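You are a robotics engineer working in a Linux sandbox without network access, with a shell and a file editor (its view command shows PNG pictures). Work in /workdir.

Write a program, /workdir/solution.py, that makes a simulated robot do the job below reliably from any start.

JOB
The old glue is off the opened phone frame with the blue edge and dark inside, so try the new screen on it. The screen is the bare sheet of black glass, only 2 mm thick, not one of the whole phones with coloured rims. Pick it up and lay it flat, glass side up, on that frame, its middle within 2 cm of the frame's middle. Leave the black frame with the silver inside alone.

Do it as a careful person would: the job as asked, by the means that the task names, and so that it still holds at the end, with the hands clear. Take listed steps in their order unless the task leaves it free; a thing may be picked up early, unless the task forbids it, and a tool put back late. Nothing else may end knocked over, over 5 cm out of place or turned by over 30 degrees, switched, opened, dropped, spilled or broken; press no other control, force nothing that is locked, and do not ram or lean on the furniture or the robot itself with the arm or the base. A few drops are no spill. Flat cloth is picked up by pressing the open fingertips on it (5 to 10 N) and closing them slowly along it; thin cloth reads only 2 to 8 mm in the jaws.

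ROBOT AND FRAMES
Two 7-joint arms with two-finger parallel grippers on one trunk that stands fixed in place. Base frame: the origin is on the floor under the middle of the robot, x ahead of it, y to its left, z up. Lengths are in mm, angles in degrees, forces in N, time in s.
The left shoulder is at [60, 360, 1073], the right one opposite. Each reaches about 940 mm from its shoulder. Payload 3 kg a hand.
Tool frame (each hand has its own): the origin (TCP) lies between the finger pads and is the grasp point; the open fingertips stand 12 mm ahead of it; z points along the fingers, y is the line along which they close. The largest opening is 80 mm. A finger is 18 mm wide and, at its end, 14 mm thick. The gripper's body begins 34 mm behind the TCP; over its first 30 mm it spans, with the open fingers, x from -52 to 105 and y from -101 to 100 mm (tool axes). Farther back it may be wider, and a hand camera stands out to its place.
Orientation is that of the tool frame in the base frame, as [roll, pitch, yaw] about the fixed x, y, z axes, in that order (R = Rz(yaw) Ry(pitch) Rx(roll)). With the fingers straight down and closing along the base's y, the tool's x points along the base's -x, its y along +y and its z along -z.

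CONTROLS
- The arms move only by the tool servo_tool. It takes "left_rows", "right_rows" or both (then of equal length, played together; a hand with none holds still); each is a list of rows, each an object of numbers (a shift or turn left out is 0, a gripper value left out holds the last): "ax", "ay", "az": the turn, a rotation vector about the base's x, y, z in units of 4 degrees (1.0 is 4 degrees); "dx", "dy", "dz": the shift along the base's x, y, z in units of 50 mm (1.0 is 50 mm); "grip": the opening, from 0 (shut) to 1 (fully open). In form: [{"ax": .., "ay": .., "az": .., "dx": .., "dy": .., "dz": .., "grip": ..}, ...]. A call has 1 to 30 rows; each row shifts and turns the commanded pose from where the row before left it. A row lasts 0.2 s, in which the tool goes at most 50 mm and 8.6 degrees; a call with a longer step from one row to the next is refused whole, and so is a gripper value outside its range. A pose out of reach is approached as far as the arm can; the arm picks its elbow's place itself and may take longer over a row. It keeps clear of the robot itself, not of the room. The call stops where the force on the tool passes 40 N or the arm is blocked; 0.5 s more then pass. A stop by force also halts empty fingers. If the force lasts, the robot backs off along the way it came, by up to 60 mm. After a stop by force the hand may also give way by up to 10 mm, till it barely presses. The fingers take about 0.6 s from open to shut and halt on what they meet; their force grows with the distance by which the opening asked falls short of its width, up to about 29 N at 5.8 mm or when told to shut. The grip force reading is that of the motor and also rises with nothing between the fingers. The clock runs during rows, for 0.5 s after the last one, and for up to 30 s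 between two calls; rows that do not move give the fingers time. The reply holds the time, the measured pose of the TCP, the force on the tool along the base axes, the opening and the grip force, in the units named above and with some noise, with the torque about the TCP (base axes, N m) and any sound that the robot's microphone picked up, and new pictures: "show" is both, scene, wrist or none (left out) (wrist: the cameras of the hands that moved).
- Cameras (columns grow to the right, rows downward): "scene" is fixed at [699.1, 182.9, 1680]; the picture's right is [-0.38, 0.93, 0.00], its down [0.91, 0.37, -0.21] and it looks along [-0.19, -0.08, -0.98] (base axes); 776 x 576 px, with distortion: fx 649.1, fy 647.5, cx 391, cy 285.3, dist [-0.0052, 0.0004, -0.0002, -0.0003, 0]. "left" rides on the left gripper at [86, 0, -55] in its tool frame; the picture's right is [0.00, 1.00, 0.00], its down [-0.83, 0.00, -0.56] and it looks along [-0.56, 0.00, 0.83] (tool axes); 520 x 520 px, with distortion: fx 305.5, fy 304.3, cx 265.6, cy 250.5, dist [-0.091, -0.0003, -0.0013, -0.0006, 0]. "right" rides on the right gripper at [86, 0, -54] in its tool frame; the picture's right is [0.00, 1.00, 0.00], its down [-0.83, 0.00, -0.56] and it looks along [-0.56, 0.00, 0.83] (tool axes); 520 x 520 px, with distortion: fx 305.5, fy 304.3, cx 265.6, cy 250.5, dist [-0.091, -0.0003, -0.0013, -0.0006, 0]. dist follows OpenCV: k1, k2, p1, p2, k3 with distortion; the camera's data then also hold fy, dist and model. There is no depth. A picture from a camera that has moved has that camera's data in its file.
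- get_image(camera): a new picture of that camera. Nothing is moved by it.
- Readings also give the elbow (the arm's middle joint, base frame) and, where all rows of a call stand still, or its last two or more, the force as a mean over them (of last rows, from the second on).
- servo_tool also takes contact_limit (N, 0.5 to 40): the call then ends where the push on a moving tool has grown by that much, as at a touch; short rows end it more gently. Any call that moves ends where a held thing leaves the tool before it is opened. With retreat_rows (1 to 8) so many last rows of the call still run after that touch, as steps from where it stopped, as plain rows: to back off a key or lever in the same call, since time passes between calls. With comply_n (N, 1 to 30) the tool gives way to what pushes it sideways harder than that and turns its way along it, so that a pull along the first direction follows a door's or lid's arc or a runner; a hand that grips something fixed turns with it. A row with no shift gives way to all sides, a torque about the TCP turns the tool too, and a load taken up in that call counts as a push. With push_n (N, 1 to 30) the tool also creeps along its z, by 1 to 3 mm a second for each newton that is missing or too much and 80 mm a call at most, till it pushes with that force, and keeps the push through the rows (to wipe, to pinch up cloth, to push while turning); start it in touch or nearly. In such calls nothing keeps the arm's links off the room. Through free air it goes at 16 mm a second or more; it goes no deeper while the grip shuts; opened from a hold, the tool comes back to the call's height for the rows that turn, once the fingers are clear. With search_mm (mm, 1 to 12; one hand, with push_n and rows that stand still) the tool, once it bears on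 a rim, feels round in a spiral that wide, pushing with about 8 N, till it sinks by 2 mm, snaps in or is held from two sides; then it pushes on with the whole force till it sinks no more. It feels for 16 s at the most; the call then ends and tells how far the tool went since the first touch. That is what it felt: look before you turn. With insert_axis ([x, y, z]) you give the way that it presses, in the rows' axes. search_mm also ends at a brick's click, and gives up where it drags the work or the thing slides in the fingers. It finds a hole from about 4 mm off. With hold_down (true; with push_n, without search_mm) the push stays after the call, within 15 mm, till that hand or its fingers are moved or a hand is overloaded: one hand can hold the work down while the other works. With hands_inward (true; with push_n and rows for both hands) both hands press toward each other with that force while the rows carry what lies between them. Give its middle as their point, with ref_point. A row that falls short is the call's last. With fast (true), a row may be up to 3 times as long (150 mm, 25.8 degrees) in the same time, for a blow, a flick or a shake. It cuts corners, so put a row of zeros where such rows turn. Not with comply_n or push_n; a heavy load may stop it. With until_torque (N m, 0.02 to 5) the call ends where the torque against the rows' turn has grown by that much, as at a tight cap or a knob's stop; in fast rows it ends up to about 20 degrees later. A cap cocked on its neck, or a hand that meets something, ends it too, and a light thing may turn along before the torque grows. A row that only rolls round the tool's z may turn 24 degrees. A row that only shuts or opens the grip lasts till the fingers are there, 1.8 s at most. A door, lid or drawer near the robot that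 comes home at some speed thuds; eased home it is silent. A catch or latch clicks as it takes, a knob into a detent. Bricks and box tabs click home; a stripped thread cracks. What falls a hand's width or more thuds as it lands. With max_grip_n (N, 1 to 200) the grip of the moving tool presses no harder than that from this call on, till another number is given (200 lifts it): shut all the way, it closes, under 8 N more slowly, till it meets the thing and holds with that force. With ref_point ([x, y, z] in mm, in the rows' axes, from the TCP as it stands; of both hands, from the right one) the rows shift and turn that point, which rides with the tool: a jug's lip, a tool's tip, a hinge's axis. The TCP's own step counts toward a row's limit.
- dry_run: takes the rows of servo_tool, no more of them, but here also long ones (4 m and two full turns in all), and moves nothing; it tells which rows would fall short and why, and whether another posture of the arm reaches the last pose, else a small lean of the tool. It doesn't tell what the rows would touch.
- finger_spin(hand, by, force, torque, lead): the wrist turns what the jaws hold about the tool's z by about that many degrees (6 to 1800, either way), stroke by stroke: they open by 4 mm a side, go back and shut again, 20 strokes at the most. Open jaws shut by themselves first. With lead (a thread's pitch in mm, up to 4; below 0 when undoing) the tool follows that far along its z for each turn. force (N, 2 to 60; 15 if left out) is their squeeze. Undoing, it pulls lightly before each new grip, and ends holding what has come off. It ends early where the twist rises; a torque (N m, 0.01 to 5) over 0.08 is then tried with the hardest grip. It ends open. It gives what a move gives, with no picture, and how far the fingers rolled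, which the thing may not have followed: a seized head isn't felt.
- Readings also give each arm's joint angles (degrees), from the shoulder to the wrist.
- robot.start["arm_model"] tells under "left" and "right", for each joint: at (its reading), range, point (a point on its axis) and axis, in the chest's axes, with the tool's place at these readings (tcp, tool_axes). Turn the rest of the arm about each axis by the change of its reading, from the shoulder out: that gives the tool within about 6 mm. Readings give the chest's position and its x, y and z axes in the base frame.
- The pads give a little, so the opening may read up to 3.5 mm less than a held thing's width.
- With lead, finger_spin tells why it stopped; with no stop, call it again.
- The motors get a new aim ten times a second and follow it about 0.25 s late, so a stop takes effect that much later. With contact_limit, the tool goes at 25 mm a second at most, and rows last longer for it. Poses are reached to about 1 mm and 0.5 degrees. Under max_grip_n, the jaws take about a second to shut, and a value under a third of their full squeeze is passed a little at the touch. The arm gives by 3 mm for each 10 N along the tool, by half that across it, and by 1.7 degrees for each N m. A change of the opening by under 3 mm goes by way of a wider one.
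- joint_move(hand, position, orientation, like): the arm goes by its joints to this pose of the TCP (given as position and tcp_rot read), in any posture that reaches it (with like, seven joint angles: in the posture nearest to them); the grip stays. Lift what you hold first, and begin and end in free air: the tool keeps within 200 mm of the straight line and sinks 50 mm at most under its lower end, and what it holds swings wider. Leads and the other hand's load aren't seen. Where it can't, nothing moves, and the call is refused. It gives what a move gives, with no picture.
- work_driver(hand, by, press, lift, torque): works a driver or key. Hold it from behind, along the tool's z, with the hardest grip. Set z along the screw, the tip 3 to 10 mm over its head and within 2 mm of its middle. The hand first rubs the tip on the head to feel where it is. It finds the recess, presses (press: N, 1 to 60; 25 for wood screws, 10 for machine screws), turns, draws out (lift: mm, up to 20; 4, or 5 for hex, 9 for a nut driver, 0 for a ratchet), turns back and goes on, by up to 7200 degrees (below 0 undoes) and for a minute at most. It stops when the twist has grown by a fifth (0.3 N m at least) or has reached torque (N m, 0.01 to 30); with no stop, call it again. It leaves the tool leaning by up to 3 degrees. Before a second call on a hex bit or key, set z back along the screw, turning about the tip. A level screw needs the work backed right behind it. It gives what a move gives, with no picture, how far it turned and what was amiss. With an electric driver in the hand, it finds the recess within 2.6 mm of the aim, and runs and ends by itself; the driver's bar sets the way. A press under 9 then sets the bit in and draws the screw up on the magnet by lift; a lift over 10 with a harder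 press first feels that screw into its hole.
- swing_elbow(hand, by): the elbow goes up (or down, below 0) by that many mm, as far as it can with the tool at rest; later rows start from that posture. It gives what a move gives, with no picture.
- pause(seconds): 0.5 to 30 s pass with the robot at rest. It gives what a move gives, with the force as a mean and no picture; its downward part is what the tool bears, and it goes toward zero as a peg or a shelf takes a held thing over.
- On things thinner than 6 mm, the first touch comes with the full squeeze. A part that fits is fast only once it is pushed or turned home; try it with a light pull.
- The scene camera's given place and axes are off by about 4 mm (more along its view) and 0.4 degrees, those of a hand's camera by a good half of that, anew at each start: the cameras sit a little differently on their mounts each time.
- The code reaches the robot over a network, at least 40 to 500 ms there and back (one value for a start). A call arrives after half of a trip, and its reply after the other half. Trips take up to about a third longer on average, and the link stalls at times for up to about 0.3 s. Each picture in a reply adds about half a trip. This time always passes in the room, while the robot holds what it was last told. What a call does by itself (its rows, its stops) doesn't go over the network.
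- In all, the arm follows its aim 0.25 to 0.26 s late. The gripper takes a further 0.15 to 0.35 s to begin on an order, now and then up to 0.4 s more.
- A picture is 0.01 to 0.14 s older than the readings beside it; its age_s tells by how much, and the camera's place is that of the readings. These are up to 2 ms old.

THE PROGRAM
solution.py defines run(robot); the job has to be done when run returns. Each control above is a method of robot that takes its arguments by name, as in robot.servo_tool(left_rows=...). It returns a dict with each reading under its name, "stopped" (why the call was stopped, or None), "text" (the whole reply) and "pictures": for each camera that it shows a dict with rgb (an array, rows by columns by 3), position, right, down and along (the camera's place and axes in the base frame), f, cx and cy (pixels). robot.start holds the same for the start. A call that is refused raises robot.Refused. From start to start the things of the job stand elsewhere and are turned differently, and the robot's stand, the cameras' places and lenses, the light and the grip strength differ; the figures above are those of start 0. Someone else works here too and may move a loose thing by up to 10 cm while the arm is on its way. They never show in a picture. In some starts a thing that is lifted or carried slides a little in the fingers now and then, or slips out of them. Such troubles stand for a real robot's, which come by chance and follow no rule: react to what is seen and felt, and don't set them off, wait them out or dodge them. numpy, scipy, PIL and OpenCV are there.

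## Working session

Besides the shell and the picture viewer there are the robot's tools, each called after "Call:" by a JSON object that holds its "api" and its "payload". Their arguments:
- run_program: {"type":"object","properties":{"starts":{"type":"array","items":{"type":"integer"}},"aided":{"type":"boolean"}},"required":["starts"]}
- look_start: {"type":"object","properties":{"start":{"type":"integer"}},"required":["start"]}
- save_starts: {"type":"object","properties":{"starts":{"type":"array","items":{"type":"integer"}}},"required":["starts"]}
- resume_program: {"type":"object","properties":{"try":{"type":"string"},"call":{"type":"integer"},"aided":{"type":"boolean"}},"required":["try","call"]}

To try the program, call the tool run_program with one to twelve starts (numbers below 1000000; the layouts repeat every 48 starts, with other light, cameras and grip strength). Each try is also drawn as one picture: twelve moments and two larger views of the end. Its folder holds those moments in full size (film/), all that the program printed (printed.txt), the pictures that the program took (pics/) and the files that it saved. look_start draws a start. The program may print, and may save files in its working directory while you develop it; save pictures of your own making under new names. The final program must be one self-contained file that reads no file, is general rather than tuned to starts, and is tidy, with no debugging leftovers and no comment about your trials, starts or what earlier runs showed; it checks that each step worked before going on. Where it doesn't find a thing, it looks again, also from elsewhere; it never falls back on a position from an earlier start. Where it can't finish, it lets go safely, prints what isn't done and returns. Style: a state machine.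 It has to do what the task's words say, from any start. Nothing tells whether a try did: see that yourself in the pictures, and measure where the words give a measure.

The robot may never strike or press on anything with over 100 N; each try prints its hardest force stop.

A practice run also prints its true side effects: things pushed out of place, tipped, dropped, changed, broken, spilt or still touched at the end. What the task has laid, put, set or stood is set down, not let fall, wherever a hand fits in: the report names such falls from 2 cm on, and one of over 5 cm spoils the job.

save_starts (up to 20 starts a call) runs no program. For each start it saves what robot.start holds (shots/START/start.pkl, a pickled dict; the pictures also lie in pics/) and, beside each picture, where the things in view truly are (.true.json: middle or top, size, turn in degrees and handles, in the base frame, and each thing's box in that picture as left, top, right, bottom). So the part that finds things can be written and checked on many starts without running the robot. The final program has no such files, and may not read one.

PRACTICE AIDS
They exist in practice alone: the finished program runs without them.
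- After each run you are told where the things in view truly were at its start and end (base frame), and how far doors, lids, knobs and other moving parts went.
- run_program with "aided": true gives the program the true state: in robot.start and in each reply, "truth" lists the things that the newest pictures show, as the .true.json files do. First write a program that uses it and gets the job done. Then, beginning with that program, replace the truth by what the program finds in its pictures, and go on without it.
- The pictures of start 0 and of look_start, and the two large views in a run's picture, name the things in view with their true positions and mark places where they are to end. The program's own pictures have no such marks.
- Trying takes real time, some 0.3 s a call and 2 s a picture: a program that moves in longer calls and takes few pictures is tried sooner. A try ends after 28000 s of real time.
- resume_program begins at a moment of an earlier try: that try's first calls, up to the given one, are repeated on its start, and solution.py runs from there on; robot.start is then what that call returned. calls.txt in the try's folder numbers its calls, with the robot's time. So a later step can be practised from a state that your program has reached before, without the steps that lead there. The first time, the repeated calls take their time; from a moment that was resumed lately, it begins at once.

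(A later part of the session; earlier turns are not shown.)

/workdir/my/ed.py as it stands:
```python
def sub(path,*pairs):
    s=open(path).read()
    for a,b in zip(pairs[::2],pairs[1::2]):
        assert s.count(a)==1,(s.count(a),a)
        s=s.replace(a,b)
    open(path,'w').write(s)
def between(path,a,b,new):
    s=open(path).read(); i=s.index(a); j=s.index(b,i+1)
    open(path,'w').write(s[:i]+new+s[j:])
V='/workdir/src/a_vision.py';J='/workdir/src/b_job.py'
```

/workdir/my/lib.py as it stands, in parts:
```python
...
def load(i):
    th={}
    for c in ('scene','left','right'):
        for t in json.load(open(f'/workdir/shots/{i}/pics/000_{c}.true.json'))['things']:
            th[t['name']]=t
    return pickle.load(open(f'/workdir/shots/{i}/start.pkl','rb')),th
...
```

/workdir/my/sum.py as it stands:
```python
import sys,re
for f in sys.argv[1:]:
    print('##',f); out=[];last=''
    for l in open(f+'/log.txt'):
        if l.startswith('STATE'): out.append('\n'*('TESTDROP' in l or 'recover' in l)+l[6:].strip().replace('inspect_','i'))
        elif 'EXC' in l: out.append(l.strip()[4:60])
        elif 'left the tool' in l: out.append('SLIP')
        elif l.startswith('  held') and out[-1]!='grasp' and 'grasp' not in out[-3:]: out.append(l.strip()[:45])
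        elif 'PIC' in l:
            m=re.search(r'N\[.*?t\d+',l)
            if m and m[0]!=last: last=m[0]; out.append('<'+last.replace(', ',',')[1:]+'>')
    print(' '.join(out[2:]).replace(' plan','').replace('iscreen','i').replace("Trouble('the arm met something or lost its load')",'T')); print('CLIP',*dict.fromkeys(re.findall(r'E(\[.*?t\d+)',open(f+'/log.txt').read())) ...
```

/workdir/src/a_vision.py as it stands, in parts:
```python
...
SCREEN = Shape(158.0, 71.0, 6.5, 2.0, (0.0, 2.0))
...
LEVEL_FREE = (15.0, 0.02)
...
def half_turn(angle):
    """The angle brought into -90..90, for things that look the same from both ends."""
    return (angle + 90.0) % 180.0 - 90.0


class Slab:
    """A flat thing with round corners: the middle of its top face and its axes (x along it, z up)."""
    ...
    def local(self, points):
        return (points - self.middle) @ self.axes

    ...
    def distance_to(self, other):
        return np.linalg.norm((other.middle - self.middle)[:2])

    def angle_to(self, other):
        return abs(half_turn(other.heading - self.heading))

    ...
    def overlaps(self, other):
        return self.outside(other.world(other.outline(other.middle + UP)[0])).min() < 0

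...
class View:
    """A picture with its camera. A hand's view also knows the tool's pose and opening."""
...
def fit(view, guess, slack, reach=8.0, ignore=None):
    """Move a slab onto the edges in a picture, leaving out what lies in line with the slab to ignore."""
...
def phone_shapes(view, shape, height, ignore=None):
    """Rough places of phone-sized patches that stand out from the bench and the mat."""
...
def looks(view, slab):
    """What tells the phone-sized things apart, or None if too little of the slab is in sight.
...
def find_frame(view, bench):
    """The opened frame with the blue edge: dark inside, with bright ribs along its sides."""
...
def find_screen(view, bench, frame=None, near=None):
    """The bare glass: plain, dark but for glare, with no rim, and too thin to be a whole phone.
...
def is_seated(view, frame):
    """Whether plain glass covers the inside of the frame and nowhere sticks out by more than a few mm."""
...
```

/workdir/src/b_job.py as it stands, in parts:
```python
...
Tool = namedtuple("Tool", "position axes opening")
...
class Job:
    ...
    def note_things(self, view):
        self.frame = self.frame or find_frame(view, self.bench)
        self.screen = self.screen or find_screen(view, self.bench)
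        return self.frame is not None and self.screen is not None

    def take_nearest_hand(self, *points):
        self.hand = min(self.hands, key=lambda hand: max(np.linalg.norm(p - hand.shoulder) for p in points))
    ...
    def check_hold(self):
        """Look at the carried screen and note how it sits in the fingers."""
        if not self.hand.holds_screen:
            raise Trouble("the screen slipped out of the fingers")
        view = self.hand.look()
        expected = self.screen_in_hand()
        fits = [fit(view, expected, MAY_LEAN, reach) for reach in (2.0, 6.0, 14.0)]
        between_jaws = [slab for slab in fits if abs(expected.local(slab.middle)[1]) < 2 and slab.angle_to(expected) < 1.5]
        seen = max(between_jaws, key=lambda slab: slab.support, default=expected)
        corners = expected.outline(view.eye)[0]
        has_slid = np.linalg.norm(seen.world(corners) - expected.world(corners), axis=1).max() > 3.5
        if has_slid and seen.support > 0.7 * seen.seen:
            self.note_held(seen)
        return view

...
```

Call:
{"api": "run_program", "payload": {"starts": [2,8,31], "aided": true}}

```text
start 2: the program ran to its end; ended at 105 s after 68 calls; force stops 0; side effects: none; picture: runs/014_start2/film.png
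truly, at the start (base frame, mm): new phone screen middle [620.0, 151.0, 781.0], turned -45.0 degrees; blue phone frame screen seat top [727.0, 48.0, 789.0], turned -78.0 degrees; silver precision screwdriver middle [477.0, 352.0, 786.0], turned -103.0 degrees; silver screwdriver swivel top middle [492.0, 418.0, 789.0], turned to -0.0 degrees (shut 0.0, open 360.0); flex tab middle [489.0, 377.0, 780.0], turned -45.0 degrees; screen glue tube middle [460.0, 412.0, 790.0], turned -93.0 degrees; dirty cleaning rag middle [562.0, 411.0, 782.0], its own corners [[508.0, 481.0, 780.0], [545.0, 327.0, 780.0], [578.0, 334.0, 783.0], [539.0, 486.0, 781.0]], 71% lying open; cleaning toothbrush middle [573.0, 315.0, 786.0], turned -11.0 degrees; pink rubber band middle [592.0, 409.0, 785.0]; pink rubber band middle [590.0, 414.0, 783.0]; vibration motor middle [602.0, 353.0, 782.0], turned -45.0 degrees; charging board middle [613.0, 378.0, 782.0], turned -45.0 degrees; grey precision screwdriver middle [482.0, 219.0, 787.0], turned 170.0 degrees; SIM card middle [623.0, 345.0, 781.0], turned -45.0 degrees; screen heater dial middle [391.0, 511.0, 810.0], turned to 0.0 degrees (shut 0.0, open 180.0); phone back cover middle [619.0, 401.0, 781.0], turned -20.0 degrees
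truly, at the end (base frame, mm): new phone screen middle [719.0, 46.0, 791.0], turned -79.0 degrees; blue phone frame screen seat top [727.0, 48.0, 789.0], turned -78.0 degrees; blue phone frame middle [727.0, 48.0, 786.0], turned -78.0 degrees; work mat middle [745.0, 49.0, 781.0], turned -45.0 degrees; glue remover power button middle [795.0, -12.0, 807.0], slid to -0.0 (shut 0.0, open 2.0); glue remover speed button middle [768.0, -42.0, 807.0], slid to -0.0 (shut 0.0, open 2.0); electric glue remover middle [773.0, -36.0, 794.0], turned 48.0 degrees; earth clip middle [735.0, 140.0, 783.0], turned -25.0 degrees; glue remover rod middle [842.0, 40.0, 794.0], turned to 0.0 degrees (shut 0.0, open 360.0); tweezers spring leg middle [807.0, 176.0, 785.0], turned to -0.0 degrees (shut 0.0, open 3.0); steel tweezers middle [806.0, 180.0, 781.0], turned -74.0 degrees; red rubber band middle [917.0, 36.0, 781.0]; peeled screen film middle [901.0, -36.0, 780.0], its own corners [[816.0, -57.0, 780.0], [856.0, -109.0, 780.0], [992.0, -19.0, 780.0], [944.0, 34.0, 781.0]], 100% lying open; orange rubber band middle [755.0, 253.0, 781.0]; orange rubber band middle [728.0, 264.0, 782.0]; grey screwdriver swivel top middle [540.0, 208.0, 789.0], turned to -0.0 degrees (shut 0.0, open 360.0)
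truly, parts that move: silver screwdriver swivel top turns from 0 (shut) to 360 (open) degrees: -0 at the start, -0 to -0 on the way, -0 at the end; screen heater dial turns from 0 (shut) to 180 (open) degrees: 0 at the start, 0 to 0 on the way, 0 at the end; glue remover power button slides from 0 (shut) to 2 (open) mm: -0 at the start, -0 to -0 on the way, -0 at the end; glue remover speed button slides from 0 (shut) to 2 (open) mm: -0 at the start, -0 to -0 on the way, -0 at the end; glue remover rod turns from 0 (shut) to 360 (open) degrees: 0 at the start, 0 to 0 on the way, 0 at the end; tweezers spring leg turns from 0 (shut) to 3 (open) degrees: -0 at the start, -0 to -0 on the way, -0 at the end; grey screwdriver swivel top turns from 0 (shut) to 360 (open) degrees: -0 at the start, -0 to -0 on the way, -0 at the end
Done: the screen lies flat on the frame with the blue edge.

start 8: the program ran to its end; ended at 217 s after 125 calls; force stops 0; side effects: none; picture: runs/014_start8/film.png
truly, at the start (base frame, mm): new phone screen middle [639.0, 223.0, 781.0], turned -45.0 degrees; blue phone frame screen seat top [727.0, 119.0, 789.0], turned -78.0 degrees; silver precision screwdriver middle [477.0, 422.0, 786.0], turned -103.0 degrees; grey precision screwdriver middle [482.0, 289.0, 787.0], turned 170.0 degrees; screen glue tube middle [460.0, 483.0, 790.0], turned -93.0 degrees; silver screwdriver swivel top middle [493.0, 489.0, 789.0], turned to -0.0 degrees (shut 0.0, open 360.0); grey screwdriver swivel top middle [540.0, 279.0, 789.0], turned to -0.0 degrees (shut 0.0, open 360.0); cleaning toothbrush middle [573.0, 386.0, 786.0], turned -11.0 degrees; phone middle [343.0, 499.0, 784.0], turned -37.0 degrees; dirty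 cleaning rag middle [562.0, 482.0, 782.0], its own corners [[508.0, 552.0, 780.0], [545.0, 397.0, 780.0], [578.0, 404.0, 783.0], [539.0, 556.0, 781.0]], 71% lying open; vibration motor middle [602.0, 424.0, 782.0], turned -45.0 degrees; pink rubber band middle [592.0, 480.0, 785.0]; charging board middle [613.0, 449.0, 782.0], turned -45.0 degrees; pink rubber band middle [590.0, 485.0, 783.0]; SIM card middle [623.0, 415.0, 781.0], turned -45.0 degrees; screen heater dial middle [392.0, 581.0, 810.0], turned to 0.0 degrees (shut 0.0, open 180.0)
truly, at the end (base frame, mm): new phone screen middle [721.0, 131.0, 791.0], turned -74.0 degrees; blue phone frame screen seat top [727.0, 119.0, 789.0], turned -78.0 degrees; yellow rubber band middle [728.0, 376.0, 786.0]; green rubber band middle [735.0, 349.0, 784.0]; yellow rubber band middle [719.0, 370.0, 784.0]; pink rubber band middle [732.0, 361.0, 781.0]; orange rubber band middle [755.0, 324.0, 781.0]; orange rubber band middle [728.0, 334.0, 782.0]; stretched green rubber band middle [695.0, 406.0, 787.0]; stretched pink rubber band middle [693.0, 453.0, 787.0]; steel tweezers middle [806.0, 250.0, 781.0], turned -74.0 degrees; rubber-banded phone middle [677.0, 446.0, 787.0], turned -156.0 degrees; tweezers spring leg middle [807.0, 247.0, 785.0], turned to -0.0 degrees (shut 0.0, open 3.0); stretched orange rubber band middle [662.0, 439.0, 788.0]; stretched green rubber band middle [672.0, 458.0, 788.0]; phone middle [898.0, 354.0, 784.0], turned 27.0 degrees
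truly, parts that move: silver screwdriver swivel top turns from 0 (shut) to 360 (open) degrees: -0 at the start, -0 to -0 on the way, -0 at the end; grey screwdriver swivel top turns from 0 (shut) to 360 (open) degrees: -0 at the start, -0 to -0 on the way, -0 at the end; screen heater dial turns from 0 (shut) to 180 (open) degrees: 0 at the start, 0 to 0 on the way, 0 at the end; glue remover power button slides from 0 (shut) to 2 (open) mm: -0 at the start, -0 to -0 on the way, -0 at the end; glue remover speed button slides from 0 (shut) to 2 (open) mm: -0 at the start, -0 to -0 on the way, -0 at the end; glue remover rod turns from 0 (shut) to 360 (open) degrees: 0 at the start, 0 to 0 on the way, 0 at the end; tweezers spring leg turns from 0 (shut) to 3 (open) degrees: -0 at the start, -0 to -0 on the way, -0 at the end; screen heater switch turns from -9 (shut) to 9 (open) degrees: -9 at the start, -9 to -9 on the way, -9 at the end
Not done: the screen is not laid on the frame, because the screen was not found.

start 31: the program ran to its end; ended at 137 s after 86 calls; force stops 0; side effects: none; picture: runs/014_start31/film.png
truly, at the start (base frame, mm): new phone screen middle [617.0, 235.0, 781.0], turned -45.0 degrees; blue phone frame screen seat top [727.0, 119.0, 789.0], turned -78.0 degrees; grey precision screwdriver middle [481.0, 289.0, 787.0], turned 170.0 degrees; silver precision screwdriver middle [477.0, 423.0, 786.0], turned -103.0 degrees; grey screwdriver swivel top middle [540.0, 279.0, 789.0], turned to -0.0 degrees (shut 0.0, open 360.0); screen glue tube middle [460.0, 483.0, 790.0], turned -93.0 degrees; cleaning toothbrush middle [573.0, 386.0, 786.0], turned -11.0 degrees; silver screwdriver swivel top middle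 [492.0, 489.0, 789.0], turned to -0.0 degrees (shut 0.0, open 360.0); dirty cleaning rag middle [562.0, 482.0, 782.0], its own corners [[508.0, 552.0, 780.0], [545.0, 397.0, 780.0], [578.0, 404.0, 783.0], [539.0, 557.0, 781.0]], 71% lying open; phone middle [343.0, 499.0, 784.0], turned -37.0 degrees; SIM card middle [623.0, 415.0, 781.0], turned -45.0 degrees; charging board middle [613.0, 449.0, 782.0], turned -45.0 degrees; pink rubber band middle [592.0, 480.0, 785.0]; phone back cover middle [619.0, 472.0, 781.0], turned -20.0 degrees; screen heater dial middle [391.0, 581.0, 810.0], turned to 0.0 degrees (shut 0.0, open 180.0); stretched orange rubber band middle [662.0, 440.0, 788.0]
truly, at the end (base frame, mm): new phone screen middle [726.0, 119.0, 791.0], turned -78.0 degrees; blue phone frame screen seat top [727.0, 119.0, 789.0], turned -78.0 degrees; blue phone frame middle [727.0, 119.0, 786.0], turned -78.0 degrees; work mat middle [745.0, 120.0, 781.0], turned -45.0 degrees; glue remover power button middle [795.0, 59.0, 807.0], slid to -0.0 (shut 0.0, open 2.0); glue remover speed button middle [768.0, 28.0, 807.0], slid to -0.0 (shut 0.0, open 2.0); electric glue remover middle [773.0, 35.0, 794.0], turned 48.0 degrees; glue remover rod middle [842.0, 111.0, 794.0], turned to 0.0 degrees (shut 0.0, open 360.0); tweezers spring leg middle [807.0, 247.0, 785.0], turned to -0.0 degrees (shut 0.0, open 3.0); steel tweezers middle [806.0, 251.0, 781.0], turned -74.0 degrees; red rubber band middle [917.0, 106.0, 781.0]; peeled screen film middle [901.0, 34.0, 780.0], its own corners [[816.0, 14.0, 780.0], [856.0, -38.0, 780.0], [992.0, 52.0, 780.0], [944.0, 105.0, 781.0]], 100% lying open; orange rubber band middle [755.0, 324.0, 781.0]; orange rubber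 band middle [728.0, 335.0, 782.0]; green rubber band middle [735.0, 349.0, 784.0]; grey screwdriver swivel top middle [540.0, 279.0, 789.0], turned to -0.0 degrees (shut 0.0, open 360.0)
truly, parts that move: grey screwdriver swivel top turns from 0 (shut) to 360 (open) degrees: -0 at the start, -0 to -0 on the way, -0 at the end; silver screwdriver swivel top turns from 0 (shut) to 360 (open) degrees: -0 at the start, -0 to -0 on the way, -0 at the end; screen heater dial turns from 0 (shut) to 180 (open) degrees: 0 at the start, 0 to 0 on the way, 0 at the end; glue remover power button slides from 0 (shut) to 2 (open) mm: -0 at the start, -0 to -0 on the way, -0 at the end; glue remover speed button slides from 0 (shut) to 2 (open) mm: -0 at the start, -0 to -0 on the way, -0 at the end; glue remover rod turns from 0 (shut) to 360 (open) degrees: 0 at the start, 0 to 0 on the way, 0 at the end; tweezers spring leg turns from 0 (shut) to 3 (open) degrees: -0 at the start, -0 to -0 on the way, -0 at the end
Done: the screen lies flat on the frame with the blue edge.
```

```bash
cd /workdir && python3 my/sum.py runs/014* | cut -c1-900
```

```text
## runs/014_start2
iframe <[620,151,781] h45 t0> i grasp carry <[620,150,800] h45 t0> FAKE -12,4 lay <[714,50,801] h11 t0> i <[715,51,791] h11 t0> nudge i <[714,56,791] h11 t0> iframe i nudge i <[711,46,791] h11 t0> nudge i <[719,46,791] h11 t0> finish
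CLIP [735, 140, 783] h65 t0
## runs/014_start31
iframe <[617,235,781] h45 t0> i grasp carry SLIP T 
recover i <[615,234,781] h45 t0> grasp carry <[617,234,799] h45 t0> SLIP T 
recover i <[652,163,788] h22 t10> i make_room i <[613,209,782] h12 t1> grasp carry <[613,208,799] h12 t1> SLIP T 
recover i <[700,130,791] h12 t0> nudge i <[726,119,791] h12 t0> finish
CLIP [735, 211, 783] h65 t0
## runs/014_start8
iframe <[639,223,781] h45 t0> i make_room i <[630,232,781] h45 t0> grasp carry <[630,232,800] h45 t0> FAKE -4,12 lay <[719,130,799] h15 t0> i <[721,131,791] h16 t0> search search search search give_up
CLIP [735, 210, 783] h65 t0
```

```bash
cd /workdir && grep -B6 -A1 "left the tool" runs/014_start31/log.txt | grep "#" | sed 's/the force on the tool//; s/(left hand)//' | cut -c1-165; for f in runs/0*/log.txt; do echo -n "$(basename $(dirname $f)):$(grep -c 'left the tool' $f)/$(grep -c 'STATE carry\|TESTDROP' $f) "; done
```

```text
    #7 l 11 ['contact_limit'] t 22.7 [616.5, 234.3, 792.3] [-180.0, -0.1, -135.1] F [0.8, 0.3, -0.6] o 80.0 g 0.1 stopped in row 9 :  changed by as much as was asked
    #8 l 2 ['max_grip_n'] t 24.8 [616.4, 234.4, 792.2] [180.0, -0.1, -134.7] F [0.4, 0.9, 0.3] o 70.1 g 17.5 
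    #9 l 4 [] t 27.2 [615.5, 233.5, 812.0] [180.0, -0.2, -134.7] F [-0.6, 0.6, -0.1] o 59.3 g 0.0 stopped in row 4 : the held thing left the tool; the commanded pose
    #21 l 4 [] t 46.5 [616.3, 233.7, 810.7] [179.6, 0.0, -134.8] F [-0.2, 0.5, 0.1] o 70.2 g 18.0 
    #22 l 10 [] t 49.6 [719.5, 121.5, 810.0] [180.0, -0.1, -168.3] F [0.5, 0.2, -0.2] o 59.3 g 0.0 stopped in row 10 : the held thing left the tool; the commanded po
    #49 l 4 [] t 101.4 [613.9, 208.5, 809.3] [-179.8, 0.3, -168.0] F [0.2, -0.3, -0.8] o 70.3 g 16.9 
    #50 l 9 [] t 104.7 [728.4, 117.5, 810.7] [-179.9, 0.0, -168.0] F [1.1, 0.3, 0.4] o 58.7 g 0.1 stopped in row 9 : the held thing left the tool; the commanded pose
006_start3:0/1 006_start4:2/3 006_start9:0/1 007_start12:0/3 007_start17:0/3 007_start23:2/3 007_start5:0/3 010_start14:0/1 010_start27:1/2 010_start33:0/1 010_start6:0/1 011_start20:0/1 011_start27:0/3 011_start38:0/1 011_start44:0/1 011_start7:1/3 013_start20:0/1 014_start2:0/1 014_start31:3/3 014_start8:0/1 
```

```bash
cd /workdir && ls runs | tail -4 && sed -n '/    def inspect_frame/,/    def make_room/p' src/b_job.py
```

```text
013_start20
014_start2
014_start31
014_start8
    def inspect_frame(self):
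        view = self.overview(self.frame.middle, self.hand.heading_along(self.frame), 0.75 * LOOK_HEIGHT)
        frame = find_frame(view, self.bench)
        if frame is None and self.picked_at is not None and is_seated(view, self.frame):
            return self.finish
        frame = frame or find_covered_frame(view, self.frame.middle[2], self.screen)
        if frame is None:
            self.frame = None
            return self.search
        in_the_middle = frame.distance_to(self.frame) < 30
        self.frame, self.bench = frame, frame.middle[2] - FRAME.thickness - MAT_THICKNESS
        return self.inspect_screen if in_the_middle else self.inspect_frame

    def inspect_screen(self):
        view = self.overview(self.screen.middle, self.hand.heading_along(self.screen))
        if is_seated(view, self.frame):
            return self.finish
        expected, self.screen = self.screen, find_screen(view, self.bench, self.frame, self.screen)
        if self.screen is None:
            return self.search
        if self.screen.distance_to(expected) > 30 or self.screen.angle_to(expected) > 20:
            return self.inspect_screen
        if not still_there(view, self.frame, self.screen):
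            return self.inspect_frame
        if self.frame.outside(self.screen.middle) < -3:
            off, askew = self.screen.distance_to(self.frame), self.screen.angle_to(self.frame)
            good = (off < 5 and askew < 4) or (self.nudges >= self.MAX_NUDGES and off < 15)
            return self.finish if good else self.nudge
        self.around = Surroundings(view, self.screen, self.frame, self.bench, self.around)
        return self.plan

    def plan(self):
        place = self.screen if self.around.has_room() else self.around.place_with_room()
        sliding = self.screen.distance_to(place) > 2
        goal = place if sliding else self.frame
        self.way = self.around.waypoint(goal, sliding), goal
        return self.make_room if sliding else self.grasp

    def make_room(self):
```

```bash
cd /workdir && python3 - <<'E'
import sys; sys.path.insert(0,'my')
from ed import *
sub(J,'''        if self.screen is None:
            return self.search
        if self.screen.distance_to(expected)''','''        if self.screen is None and self.frame.overlaps(expected) and self.doubts < self.MAX_DOUBTS:
            self.screen = expected
            return self.doubt_frame
        if self.screen is None:
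            return self.search
        if self.screen.distance_to(expected)''',
'''        self.screen = self.screen or find_screen(view, self.bench)
''','''        self.screen = self.screen or find_screen(view, self.bench)
        if self.screen is None and self.frame is not None:
            self.screen = find_screen(view, self.bench, self.frame, near=self.frame)
''',
'''        between_jaws = [slab for slab in fits if abs(expected.local(slab.middle)[1]) < 2 and slab.angle_to(expected) < 1.5]
''','''        between_jaws = [slab for slab in fits
                        if abs(expected.local(slab.middle)[1]) < 2 and slab.angle_to(expected) < 1.5]
''')
E
cat src/a_vision.py src/b_job.py > solution.py; awk 'length>120{print FILENAME": "FNR": "length}' solution.py; python3 -m pyflakes solution.py 2>&1 | head; python3 -c "import solution"; grep -n "truth\|open(\|pickle" solution.py; wc -l solution.py
```

```text
python3.13: No module named pyflakes
977 solution.py
```

Call:
{"api": "run_program", "payload": {"starts": [1000,1001,1002,1003,1004,1005]}}

```text
start 1000: the program ran to its end; ended at 159 s after 96 calls; force stops 0; side effects: none; picture: runs/015_start1000/film.png
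truly, at the start (base frame, mm): new phone screen middle [620.0, 238.0, 781.0], turned -45.0 degrees; blue phone frame screen seat top [727.0, 119.0, 789.0], turned -78.0 degrees; cleaning toothbrush middle [573.0, 386.0, 786.0], turned -11.0 degrees; SIM card middle [623.0, 415.0, 781.0], turned -45.0 degrees; charging board middle [613.0, 449.0, 782.0], turned -45.0 degrees; stretched orange rubber band middle [662.0, 439.0, 788.0]; grey screwdriver swivel top middle [540.0, 279.0, 789.0], turned to -0.0 degrees (shut 0.0, open 360.0); pink rubber band middle [592.0, 480.0, 785.0]; phone back cover middle [619.0, 472.0, 781.0], turned -20.0 degrees; pink rubber band middle [590.0, 485.0, 783.0]; dirty cleaning rag middle [562.0, 482.0, 782.0], its own corners [[508.0, 552.0, 780.0], [545.0, 397.0, 780.0], [578.0, 404.0, 783.0], [539.0, 556.0, 781.0]], 71% lying open; silver precision screwdriver middle [477.0, 422.0, 786.0], turned -103.0 degrees; rubber-banded phone middle [677.0, 446.0, 787.0], turned -156.0 degrees; stretched green rubber band middle [695.0, 406.0, 787.0]; stretched green rubber band middle [672.0, 458.0, 788.0]; flex tab middle [489.0, 447.0, 780.0], turned -45.0 degrees
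truly, at the end (base frame, mm): new phone screen middle [728.0, 119.0, 791.0], turned -78.0 degrees; blue phone frame screen seat top [726.0, 119.0, 789.0], turned -78.0 degrees; blue phone frame middle [726.0, 119.0, 786.0], turned -78.0 degrees; work mat middle [745.0, 120.0, 781.0], turned -45.0 degrees; glue remover power button middle [795.0, 59.0, 807.0], slid to -0.0 (shut 0.0, open 2.0); glue remover speed button middle [767.0, 28.0, 807.0], slid to -0.0 (shut 0.0, open 2.0); electric glue remover middle [773.0, 35.0, 794.0], turned 48.0 degrees; glue remover rod middle [842.0, 111.0, 794.0], turned to 0.0 degrees (shut 0.0, open 360.0); tweezers spring leg middle [807.0, 247.0, 785.0], turned to -0.0 degrees (shut 0.0, open 3.0); steel tweezers middle [806.0, 250.0, 781.0], turned -74.0 degrees; red rubber band middle [917.0, 106.0, 781.0]; peeled screen film middle [901.0, 34.0, 780.0], its own corners [[816.0, 14.0, 780.0], [856.0, -38.0, 780.0], [992.0, 52.0, 780.0], [944.0, 105.0, 781.0]], 100% lying open; orange rubber band middle [755.0, 324.0, 781.0]; orange rubber band middle [728.0, 334.0, 782.0]; green rubber band middle [735.0, 349.0, 784.0]; grey screwdriver swivel top middle [540.0, 279.0, 789.0], turned to -0.0 degrees (shut 0.0, open 360.0)
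truly, parts that move: grey screwdriver swivel top turns from 0 (shut) to 360 (open) degrees: -0 at the start, -0 to -0 on the way, -0 at the end; glue remover power button slides from 0 (shut) to 2 (open) mm: -0 at the start, -0 to -0 on the way, -0 at the end; glue remover speed button slides from 0 (shut) to 2 (open) mm: -0 at the start, -0 to -0 on the way, -0 at the end; glue remover rod turns from 0 (shut) to 360 (open) degrees: 0 at the start, 0 to 0 on the way, 0 at the end; tweezers spring leg turns from 0 (shut) to 3 (open) degrees: -0 at the start, -0 to -0 on the way, -0 at the end
Done: the screen lies flat on the frame with the blue edge.

start 1001: the program ran to its end; ended at 71 s after 40 calls; force stops 0; side effects: none; picture: runs/015_start1001/film.png
truly, at the start (base frame, mm): new phone screen middle [626.0, 138.0, 781.0], turned -45.0 degrees; blue phone frame screen seat top [727.0, 48.0, 789.0], turned -78.0 degrees; dirty cleaning rag middle [562.0, 411.0, 782.0], its own corners [[508.0, 481.0, 780.0], [545.0, 327.0, 780.0], [578.0, 334.0, 783.0], [539.0, 486.0, 781.0]], 71% lying open; pink rubber band middle [592.0, 409.0, 785.0]; silver screwdriver swivel top middle [492.0, 418.0, 789.0], turned to -0.0 degrees (shut 0.0, open 360.0); pink rubber band middle [590.0, 414.0, 783.0]; silver precision screwdriver middle [477.0, 352.0, 786.0], turned -103.0 degrees; charging board middle [613.0, 378.0, 782.0], turned -45.0 degrees; flex tab middle [489.0, 377.0, 780.0], turned -45.0 degrees; phone back cover middle [619.0, 401.0, 781.0], turned -20.0 degrees; screen glue tube middle [460.0, 412.0, 790.0], turned -93.0 degrees; cleaning toothbrush middle [573.0, 315.0, 786.0], turned -11.0 degrees; SIM card middle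 [623.0, 345.0, 781.0], turned -45.0 degrees; stretched pink rubber band middle [649.0, 437.0, 789.0]; stretched orange rubber band middle [662.0, 369.0, 788.0]; stretched green rubber band middle [672.0, 387.0, 788.0]
truly, at the end (base frame, mm): new phone screen middle [728.0, 50.0, 791.0], turned -78.0 degrees; blue phone frame screen seat top [727.0, 48.0, 789.0], turned -78.0 degrees; blue phone frame middle [727.0, 48.0, 786.0], turned -78.0 degrees; work mat middle [745.0, 49.0, 781.0], turned -45.0 degrees; glue remover power button middle [795.0, -12.0, 807.0], slid to -0.0 (shut 0.0, open 2.0); glue remover speed button middle [768.0, -42.0, 807.0], slid to -0.0 (shut 0.0, open 2.0); electric glue remover middle [773.0, -36.0, 794.0], turned 48.0 degrees; glue remover rod middle [842.0, 40.0, 794.0], turned to 0.0 degrees (shut 0.0, open 360.0); tweezers spring leg middle [807.0, 176.0, 785.0], turned to -0.0 degrees (shut 0.0, open 3.0); steel tweezers middle [806.0, 180.0, 781.0], turned -74.0 degrees; red rubber band middle [917.0, 36.0, 781.0]; peeled screen film middle [901.0, -36.0, 780.0], its own corners [[816.0, -57.0, 780.0], [856.0, -109.0, 780.0], [992.0, -19.0, 780.0], [944.0, 34.0, 781.0]], 100% lying open; orange rubber band middle [755.0, 253.0, 781.0]; orange rubber band middle [728.0, 264.0, 782.0]; green rubber band middle [735.0, 278.0, 784.0]; grey screwdriver swivel top middle [540.0, 208.0, 789.0], turned to -0.0 degrees (shut 0.0, open 360.0)
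truly, parts that move: silver screwdriver swivel top turns from 0 (shut) to 360 (open) degrees: -0 at the start, -0 to -0 on the way, -0 at the end; glue remover power button slides from 0 (shut) to 2 (open) mm: -0 at the start, -0 to -0 on the way, -0 at the end; glue remover speed button slides from 0 (shut) to 2 (open) mm: -0 at the start, -0 to -0 on the way, -0 at the end; glue remover rod turns from 0 (shut) to 360 (open) degrees: 0 at the start, 0 to 0 on the way, 0 at the end; tweezers spring leg turns from 0 (shut) to 3 (open) degrees: -0 at the start, -0 to -0 on the way, -0 at the end; grey screwdriver swivel top turns from 0 (shut) to 360 (open) degrees: -0 at the start, -0 to -0 on the way, -0 at the end
Done: the screen lies flat on the frame with the blue edge.

start 1002: the program ran to its end; ended at 186 s after 107 calls; force stops 0; side effects: none; picture: runs/015_start1002/film.png
truly, at the start (base frame, mm): new phone screen middle [610.0, 207.0, 781.0], turned -45.0 degrees; blue phone frame screen seat top [727.0, 119.0, 789.0], turned -78.0 degrees; grey precision screwdriver middle [481.0, 289.0, 787.0], turned 170.0 degrees; grey screwdriver swivel top middle [540.0, 279.0, 789.0], turned to -0.0 degrees (shut 0.0, open 360.0); silver precision screwdriver middle [477.0, 423.0, 786.0], turned -103.0 degrees; cleaning toothbrush middle [573.0, 386.0, 786.0], turned -11.0 degrees; screen glue tube middle [460.0, 483.0, 790.0], turned -93.0 degrees; silver screwdriver swivel top middle [492.0, 489.0, 789.0], turned to -0.0 degrees (shut 0.0, open 360.0); SIM card middle [623.0, 415.0, 781.0], turned -45.0 degrees; dirty cleaning rag middle [562.0, 482.0, 782.0], its own corners [[508.0, 552.0, 780.0], [545.0, 397.0, 780.0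], [578.0, 404.0, 783.0], [539.0, 557.0, 781.0]], 71% lying open; phone middle [343.0, 499.0, 784.0], turned -37.0 degrees; charging board middle [613.0, 449.0, 782.0], turned -45.0 degrees; pink rubber band middle [592.0, 480.0, 785.0]; pink rubber band middle [590.0, 485.0, 783.0]; phone back cover middle [619.0, 472.0, 781.0], turned -20.0 degrees; stretched orange rubber band middle [662.0, 440.0, 788.0]
truly, at the end (base frame, mm): new phone screen middle [728.0, 119.0, 791.0], turned -78.0 degrees; blue phone frame screen seat top [727.0, 119.0, 789.0], turned -78.0 degrees; blue phone frame middle [727.0, 119.0, 786.0], turned -78.0 degrees; work mat middle [745.0, 120.0, 781.0], turned -45.0 degrees; glue remover power button middle [795.0, 60.0, 807.0], slid to -0.0 (shut 0.0, open 2.0); glue remover speed button middle [767.0, 29.0, 807.0], slid to -0.0 (shut 0.0, open 2.0); electric glue remover middle [773.0, 35.0, 794.0], turned 48.0 degrees; glue remover rod middle [842.0, 112.0, 794.0], turned to 0.0 degrees (shut 0.0, open 360.0); tweezers spring leg middle [807.0, 247.0, 785.0], turned to -0.0 degrees (shut 0.0, open 3.0); steel tweezers middle [806.0, 251.0, 781.0], turned -74.0 degrees; red rubber band middle [917.0, 106.0, 781.0]; peeled screen film middle [901.0, 34.0, 780.0], its own corners [[816.0, 14.0, 780.0], [856.0, -38.0, 780.0], [992.0, 52.0, 780.0], [944.0, 105.0, 781.0]], 100% lying open; orange rubber band middle [755.0, 324.0, 781.0]; orange rubber band middle [728.0, 335.0, 782.0]; green rubber band middle [735.0, 349.0, 784.0]; grey screwdriver swivel top middle [540.0, 279.0, 789.0], turned to -0.0 degrees (shut 0.0, open 360.0)
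truly, parts that move: grey screwdriver swivel top turns from 0 (shut) to 360 (open) degrees: -0 at the start, -0 to -0 on the way, -0 at the end; silver screwdriver swivel top turns from 0 (shut) to 360 (open) degrees: -0 at the start, -0 to -0 on the way, -0 at the end; glue remover power button slides from 0 (shut) to 2 (open) mm: -0 at the start, -0 to -0 on the way, -0 at the end; glue remover speed button slides from 0 (shut) to 2 (open) mm: -0 at the start, -0 to -0 on the way, -0 at the end; glue remover rod turns from 0 (shut) to 360 (open) degrees: 0 at the start, 0 to 0 on the way, 0 at the end; tweezers spring leg turns from 0 (shut) to 3 (open) degrees: -0 at the start, -0 to -0 on the way, -0 at the end
Done: the screen lies flat on the frame with the blue edge.

start 1003: the program ran to its end; ended at 86 s after 46 calls; force stops 0; side effects: none; picture: runs/015_start1003/film.png
truly, at the start (base frame, mm): new phone screen middle [646.0, 254.0, 781.0], turned -45.0 degrees; blue phone frame screen seat top [762.0, 154.0, 789.0], turned -78.0 degrees; silver precision screwdriver middle [512.0, 458.0, 786.0], turned -103.0 degrees; grey precision screwdriver middle [517.0, 325.0, 787.0], turned 170.0 degrees; phone middle [378.0, 534.0, 784.0], turned -37.0 degrees; screen glue tube middle [495.0, 518.0, 790.0], turned -93.0 degrees; silver screwdriver swivel top middle [528.0, 524.0, 789.0], turned to -0.0 degrees (shut 0.0, open 360.0); grey screwdriver swivel top middle [575.0, 314.0, 789.0], turned to -0.0 degrees (shut 0.0, open 360.0); screen heater dial middle [427.0, 617.0, 810.0], turned to 0.0 degrees (shut 0.0, open 180.0); cleaning toothbrush middle [608.0, 421.0, 786.0], turned -11.0 degrees; dirty cleaning rag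 middle [597.0, 517.0, 782.0], its own corners [[543.0, 587.0, 780.0], [580.0, 432.0, 780.0], [613.0, 439.0, 783.0], [575.0, 592.0, 781.0]], 71% lying open; glue remover speed button middle [803.0, 63.0, 807.0], slid to -0.0 (shut 0.0, open 2.0); pink rubber band middle [628.0, 515.0, 785.0]; pink rubber band middle [626.0, 520.0, 783.0]; charging board middle [648.0, 484.0, 782.0], turned -45.0 degrees; SIM card middle [659.0, 450.0, 781.0], turned -45.0 degrees
truly, at the end (base frame, mm): new phone screen middle [763.0, 154.0, 791.0], turned -78.0 degrees; blue phone frame screen seat top [762.0, 154.0, 789.0], turned -78.0 degrees; blue phone frame middle [762.0, 154.0, 786.0], turned -78.0 degrees; work mat middle [780.0, 155.0, 781.0], turned -45.0 degrees; glue remover power button middle [831.0, 94.0, 807.0], slid to -0.0 (shut 0.0, open 2.0); glue remover speed button middle [803.0, 63.0, 807.0], slid to -0.0 (shut 0.0, open 2.0); electric glue remover middle [809.0, 70.0, 794.0], turned 48.0 degrees; glue remover rod middle [877.0, 146.0, 794.0], turned to 0.0 degrees (shut 0.0, open 360.0); tweezers spring leg middle [843.0, 282.0, 785.0], turned to -0.0 degrees (shut 0.0, open 3.0); steel tweezers middle [842.0, 286.0, 781.0], turned -74.0 degrees; red rubber band middle [952.0, 141.0, 781.0]; peeled screen film middle [936.0, 69.0, 780.0], its own corners [[851.0, 49.0, 780.0], [892.0, -3.0, 780.0], [1027.0, 87.0, 780.0], [979.0, 140.0, 781.0]], 100% lying open; orange rubber band middle [790.0, 359.0, 781.0]; orange rubber band middle [763.0, 370.0, 782.0]; green rubber band middle [770.0, 384.0, 784.0]; pink rubber band middle [768.0, 396.0, 781.0]
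truly, parts that move: silver screwdriver swivel top turns from 0 (shut) to 360 (open) degrees: -0 at the start, -0 to -0 on the way, -0 at the end; grey screwdriver swivel top turns from 0 (shut) to 360 (open) degrees: -0 at the start, -0 to -0 on the way, -0 at the end; screen heater dial turns from 0 (shut) to 180 (open) degrees: 0 at the start, 0 to 0 on the way, 0 at the end; glue remover speed button slides from 0 (shut) to 2 (open) mm: -0 at the start, -0 to -0 on the way, -0 at the end; glue remover power button slides from 0 (shut) to 2 (open) mm: -0 at the start, -0 to -0 on the way, -0 at the end; glue remover rod turns from 0 (shut) to 360 (open) degrees: 0 at the start, 0 to 0 on the way, 0 at the end; tweezers spring leg turns from 0 (shut) to 3 (open) degrees: -0 at the start, -0 to -0 on the way, -0 at the end; kitchen scale tare button slides from 0 (shut) to 2 (open) mm: -0 at the start, -0 to -0 on the way, -0 at the end
Done: the screen lies flat on the frame with the blue edge.

start 1004: the program ran to its end; ended at 39 s after 24 calls; force stops 0; side effects: none; picture: runs/015_start1004/film.png
truly, at the start (base frame, mm): new phone screen middle [646.0, 263.0, 781.0], turned -45.0 degrees; blue phone frame screen seat top [762.0, 154.0, 789.0], turned -78.0 degrees; grey screwdriver swivel top middle [575.0, 314.0, 789.0], turned to -0.0 degrees (shut 0.0, open 360.0); cleaning toothbrush middle [608.0, 421.0, 786.0], turned -11.0 degrees; grey precision screwdriver middle [517.0, 325.0, 787.0], turned 170.0 degrees; silver precision screwdriver middle [512.0, 458.0, 786.0], turned -103.0 degrees; vibration motor middle [638.0, 459.0, 782.0], turned -45.0 degrees; SIM card middle [659.0, 450.0, 781.0], turned -45.0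 degrees; silver screwdriver swivel top middle [528.0, 524.0, 789.0], turned to -0.0 degrees (shut 0.0, open 360.0); charging board middle [648.0, 484.0, 782.0], turned -45.0 degrees; dirty cleaning rag middle [597.0, 517.0, 782.0], its own corners [[543.0, 587.0, 780.0], [580.0, 432.0, 780.0], [613.0, 439.0, 783.0], [575.0, 592.0, 781.0]], 71% lying open; screen glue tube middle [495.0, 518.0, 790.0], turned -93.0 degrees; pink rubber band middle [628.0, 515.0, 785.0]; pink rubber band middle [626.0, 520.0, 783.0]; stretched orange rubber band middle [698.0, 475.0, 788.0]; phone back cover middle [654.0, 507.0, 781.0], turned -20.0 degrees
truly, at the end (base frame, mm): new phone screen middle [762.0, 153.0, 791.0], turned -79.0 degrees; blue phone frame screen seat top [762.0, 154.0, 789.0], turned -78.0 degrees; blue phone frame middle [762.0, 154.0, 786.0], turned -78.0 degrees; work mat middle [780.0, 155.0, 781.0], turned -45.0 degrees; glue remover power button middle [831.0, 94.0, 807.0], slid to -0.0 (shut 0.0, open 2.0); glue remover speed button middle [803.0, 63.0, 807.0], slid to -0.0 (shut 0.0, open 2.0); electric glue remover middle [809.0, 70.0, 794.0], turned 48.0 degrees; glue remover rod middle [877.0, 146.0, 794.0], turned to 0.0 degrees (shut 0.0, open 360.0); tweezers spring leg middle [843.0, 282.0, 785.0], turned to -0.0 degrees (shut 0.0, open 3.0); steel tweezers middle [842.0, 286.0, 781.0], turned -74.0 degrees; red rubber band middle [952.0, 141.0, 781.0]; peeled screen film middle [936.0, 69.0, 780.0], its own corners [[851.0, 49.0, 780.0], [892.0, -3.0, 780.0], [1027.0, 87.0, 780.0], [979.0, 140.0, 781.0]], 100% lying open; orange rubber band middle [790.0, 359.0, 781.0]; orange rubber band middle [763.0, 370.0, 782.0]; green rubber band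 middle [770.0, 384.0, 784.0]; grey screwdriver swivel top middle [575.0, 314.0, 789.0], turned to -0.0 degrees (shut 0.0, open 360.0)
truly, parts that move: grey screwdriver swivel top turns from 0 (shut) to 360 (open) degrees: -0 at the start, -0 to -0 on the way, -0 at the end; silver screwdriver swivel top turns from 0 (shut) to 360 (open) degrees: -0 at the start, -0 to -0 on the way, -0 at the end; glue remover power button slides from 0 (shut) to 2 (open) mm: -0 at the start, -0 to -0 on the way, -0 at the end; glue remover speed button slides from 0 (shut) to 2 (open) mm: -0 at the start, -0 to -0 on the way, -0 at the end; glue remover rod turns from 0 (shut) to 360 (open) degrees: 0 at the start, 0 to 0 on the way, 0 at the end; tweezers spring leg turns from 0 (shut) to 3 (open) degrees: -0 at the start, -0 to -0 on the way, -0 at the end
Done: the screen lies flat on the frame with the blue edge.

start 1005: the program ran to its end; ended at 74 s after 38 calls; force stops 0; side effects: none; picture: runs/015_start1005/film.png
truly, at the start (base frame, mm): new phone screen middle [634.0, 138.0, 781.0], turned -45.0 degrees; blue phone frame screen seat top [727.0, 48.0, 789.0], turned -78.0 degrees; silver precision screwdriver middle [477.0, 352.0, 786.0], turned -103.0 degrees; grey precision screwdriver middle [482.0, 219.0, 787.0], turned 170.0 degrees; cleaning toothbrush middle [573.0, 315.0, 786.0], turned -11.0 degrees; grey screwdriver swivel top middle [540.0, 208.0, 789.0], turned to -0.0 degrees (shut 0.0, open 360.0); silver screwdriver swivel top middle [492.0, 418.0, 789.0], turned to -0.0 degrees (shut 0.0, open 360.0); screen glue tube middle [460.0, 412.0, 790.0], turned -93.0 degrees; dirty cleaning rag middle [562.0, 411.0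, 782.0], its own corners [[508.0, 481.0, 780.0], [545.0, 327.0, 780.0], [578.0, 334.0, 783.0], [539.0, 486.0, 781.0]], 71% lying open; SIM card middle [623.0, 345.0, 781.0], turned -45.0 degrees; charging board middle [613.0, 378.0, 782.0], turned -45.0 degrees; pink rubber band middle [592.0, 409.0, 785.0]; phone back cover middle [619.0, 401.0, 781.0], turned -20.0 degrees; stretched orange rubber band middle [662.0, 369.0, 788.0]; stretched green rubber band middle [672.0, 387.0, 788.0]; rubber-banded phone middle [677.0, 376.0, 787.0], turned -156.0 degrees
truly, at the end (base frame, mm): new phone screen middle [726.0, 48.0, 791.0], turned -78.0 degrees; blue phone frame screen seat top [727.0, 48.0, 789.0], turned -78.0 degrees; blue phone frame middle [727.0, 48.0, 786.0], turned -78.0 degrees; work mat middle [745.0, 49.0, 781.0], turned -45.0 degrees; glue remover power button middle [795.0, -12.0, 807.0], slid to -0.0 (shut 0.0, open 2.0); glue remover speed button middle [768.0, -42.0, 807.0], slid to -0.0 (shut 0.0, open 2.0); electric glue remover middle [773.0, -36.0, 794.0], turned 48.0 degrees; glue remover rod middle [842.0, 40.0, 794.0], turned to 0.0 degrees (shut 0.0, open 360.0); tweezers spring leg middle [807.0, 176.0, 785.0], turned to -0.0 degrees (shut 0.0, open 3.0); steel tweezers middle [806.0, 180.0, 781.0], turned -74.0 degrees; red rubber band middle [917.0, 36.0, 781.0]; peeled screen film middle [901.0, -36.0, 780.0], its own corners [[816.0, -57.0, 780.0], [856.0, -109.0, 780.0], [992.0, -19.0, 780.0], [944.0, 34.0, 781.0]], 100% lying open; orange rubber band middle [755.0, 253.0, 781.0]; orange rubber band middle [728.0, 264.0, 782.0]; green rubber band middle [735.0, 278.0, 784.0]; grey screwdriver swivel top middle [540.0, 208.0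, 789.0], turned to -0.0 degrees (shut 0.0, open 360.0)
truly, parts that move: grey screwdriver swivel top turns from 0 (shut) to 360 (open) degrees: -0 at the start, -0 to -0 on the way, -0 at the end; silver screwdriver swivel top turns from 0 (shut) to 360 (open) degrees: -0 at the start, -0 to -0 on the way, -0 at the end; glue remover power button slides from 0 (shut) to 2 (open) mm: -0 at the start, -0 to -0 on the way, -0 at the end; glue remover speed button slides from 0 (shut) to 2 (open) mm: -0 at the start, -0 to -0 on the way, -0 at the end; glue remover rod turns from 0 (shut) to 360 (open) degrees: 0 at the start, 0 to 0 on the way, 0 at the end; tweezers spring leg turns from 0 (shut) to 3 (open) degrees: -0 at the start, -0 to -0 on the way, -0 at the end
Done: the screen lies flat on the frame with the blue edge.
```

```bash
cd /workdir && cp solution.py my/clean_v1.py && head -c 420 $(ls runs/015_start1002/pics/*_left.json | sed -n 3p) | tr -d ' \n'; echo; cat > my/story.py <<'E'
import sys,glob,json
from PIL import Image
exec(open('src/a_vision.py').read()+open('src/b_job.py').read())
for run in sys.argv[1:]:
    out=[];F=None;S=None
    for f in sorted(glob.glob(run+'/pics/*_left.json'))[1:]:
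        p=json.load(open(f)); p['rgb']=np.array(Image.open(f[:-4]+'png').convert('RGB')); p.setdefault('f',p.get('fx'))
        C=np.array([p[k] for k in('right','down','along')]); A=C.T@np.array([[0,1,0],[-.829,0,-.559],[-.559,0,.829]])
        pos=np.array(p['position'])-A@[86,0,-55]; z=pos[2]
        if z<797: out.append('down')
        elif z<815: out.append('HELD')
        elif z<860: out.append('close')
        else:
            v=View(p,Tool(pos,A,80.))
            if z<912: G=find_frame(v,780.); F=G or F; out.append('frame')
            elif z>960: out.append('search')
            elif is_seated(v,F): out.append('SEATED')
            else:
                S=find_screen(v,F.middle[2]-11,F,Slab(SCREEN,pos,np.eye(3)))
                out.append('?' if S is None else '<%d,%d h%d t%d>'%(*(S.middle-F.middle)[:2],half_turn(S.heading),S.tilt))
    print(run[9:],*out)
E
python3 my/story.py runs/015*
```

```text
{"position":[535.9,137.4,987.7],"right":[-0.7054,0.7088,-0.0017],"down":[0.5864,0.585,0.5603],"along":[0.3981,0.3943,-0.8283],"f":305.5,"cx":265.6,"cy":250.5,"fy":304.3,"dist":[-0.091,-0.0003,-0.0013,-0.0006,0],"model":"radial","age_s":0.034}
start1000 frame <-107,120 h44 t0> close <-147,118 h43 t0> <-147,118 h43 t0> close <-138,110 h43 t0> close down HELD <-78,49 h23 t7> <-80,48 h23 t7> close <-113,87 h15 t0> close <-121,96 h12 t0> close down HELD HELD SEATED
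start1001 frame <-100,89 h45 t0> close <-108,104 h44 t0> close down HELD HELD SEATED
start1002 frame <-116,87 h44 t0> close <-120,92 h44 t0> close down HELD <-98,67 h30 t0> close <-120,92 h23 t0> close down HELD <-74,41 h15 t4> <-75,42 h13 t2> close <-112,89 h3 t0> close down HELD HELD SEATED
start1003 frame <-117,99 h45 t0> close ? search frame <-121,136 h46 t0> close down HELD HELD SEATED
start1004 frame <-113,109 h44 t0> close down HELD HELD SEATED
start1005 frame <-93,90 h45 t0> close <-109,105 h45 t0> close down HELD HELD SEATED
```

View /workdir/runs/015_start1002/film.png

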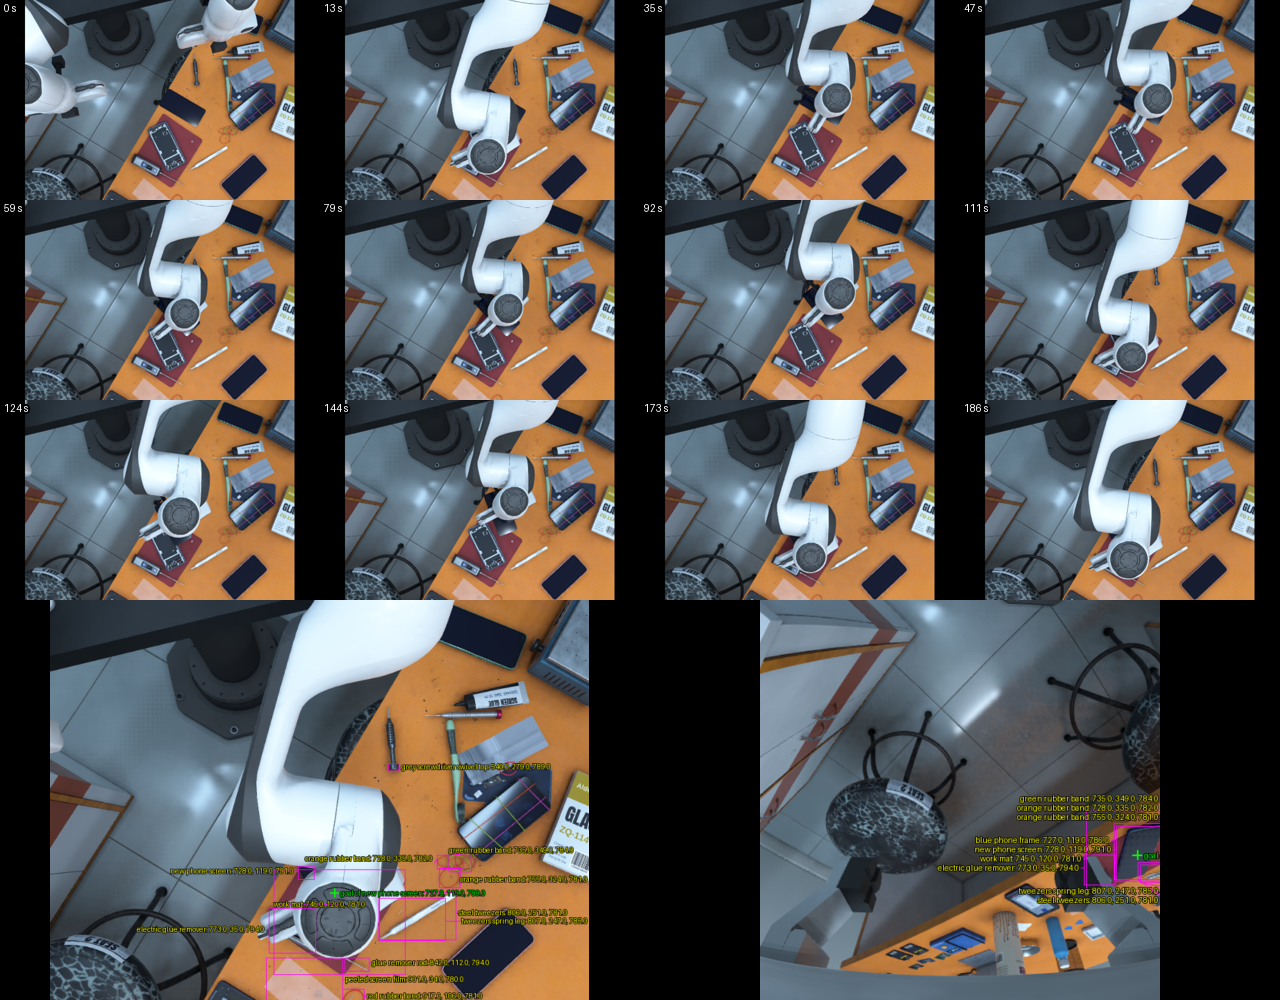

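```bash
cd /workdir && cat > my/t10.py <<'E'
import sys,glob,json
from PIL import Image
exec(open('src/a_vision.py').read()+open('src/b_job.py').read())
ims=[]
for f in sorted(glob.glob(sys.argv[1]+'/pics/*_left.json'))[int(sys.argv[2]):int(sys.argv[3])]:
    p=json.load(open(f)); p['rgb']=np.array(Image.open(f[:-4]+'png').convert('RGB')); ims.append(p['rgb'])
    C=np.array([p[k] for k in('right','down','along')]); A=C.T@np.array([[0,1,0],[-.829,0,-.559],[-.559,0,.829]])
    pos=np.array(p['position'])-A@[86,0,-55]; v=View(p,Tool(pos,A,80.))
    if pos[2]>900:
      for g in phone_shapes(v,SCREEN,782.):
        if np.linalg.norm((g.middle-pos)[:2])<110:
            q=fit(v,g,LEVEL_FREE); print(f[-13:],g.middle,g.heading,np.round(q.middle,1),round(q.seen,2),round(q.support,2),np.round(looks(v,q),2))
Image.fromarray(np.hstack(ims)).save('my/t3.png')
E
python3 my/t10.py runs/015_start1003 2 5
```

```text
007_left.json [645. 255. 782.] 46.0 [644.7 253.3 777.9] 1.0 1.0 [ 0.15  0.19  0.    1.02 -0.04  0.02  0.  ]
014_left.json [639. 288. 782.] 46.0 [640.3 290.8 776.6] 1.0 1.0 [ 0.18  0.24  0.    0.79 -0.01  0.02  0.  ]
```

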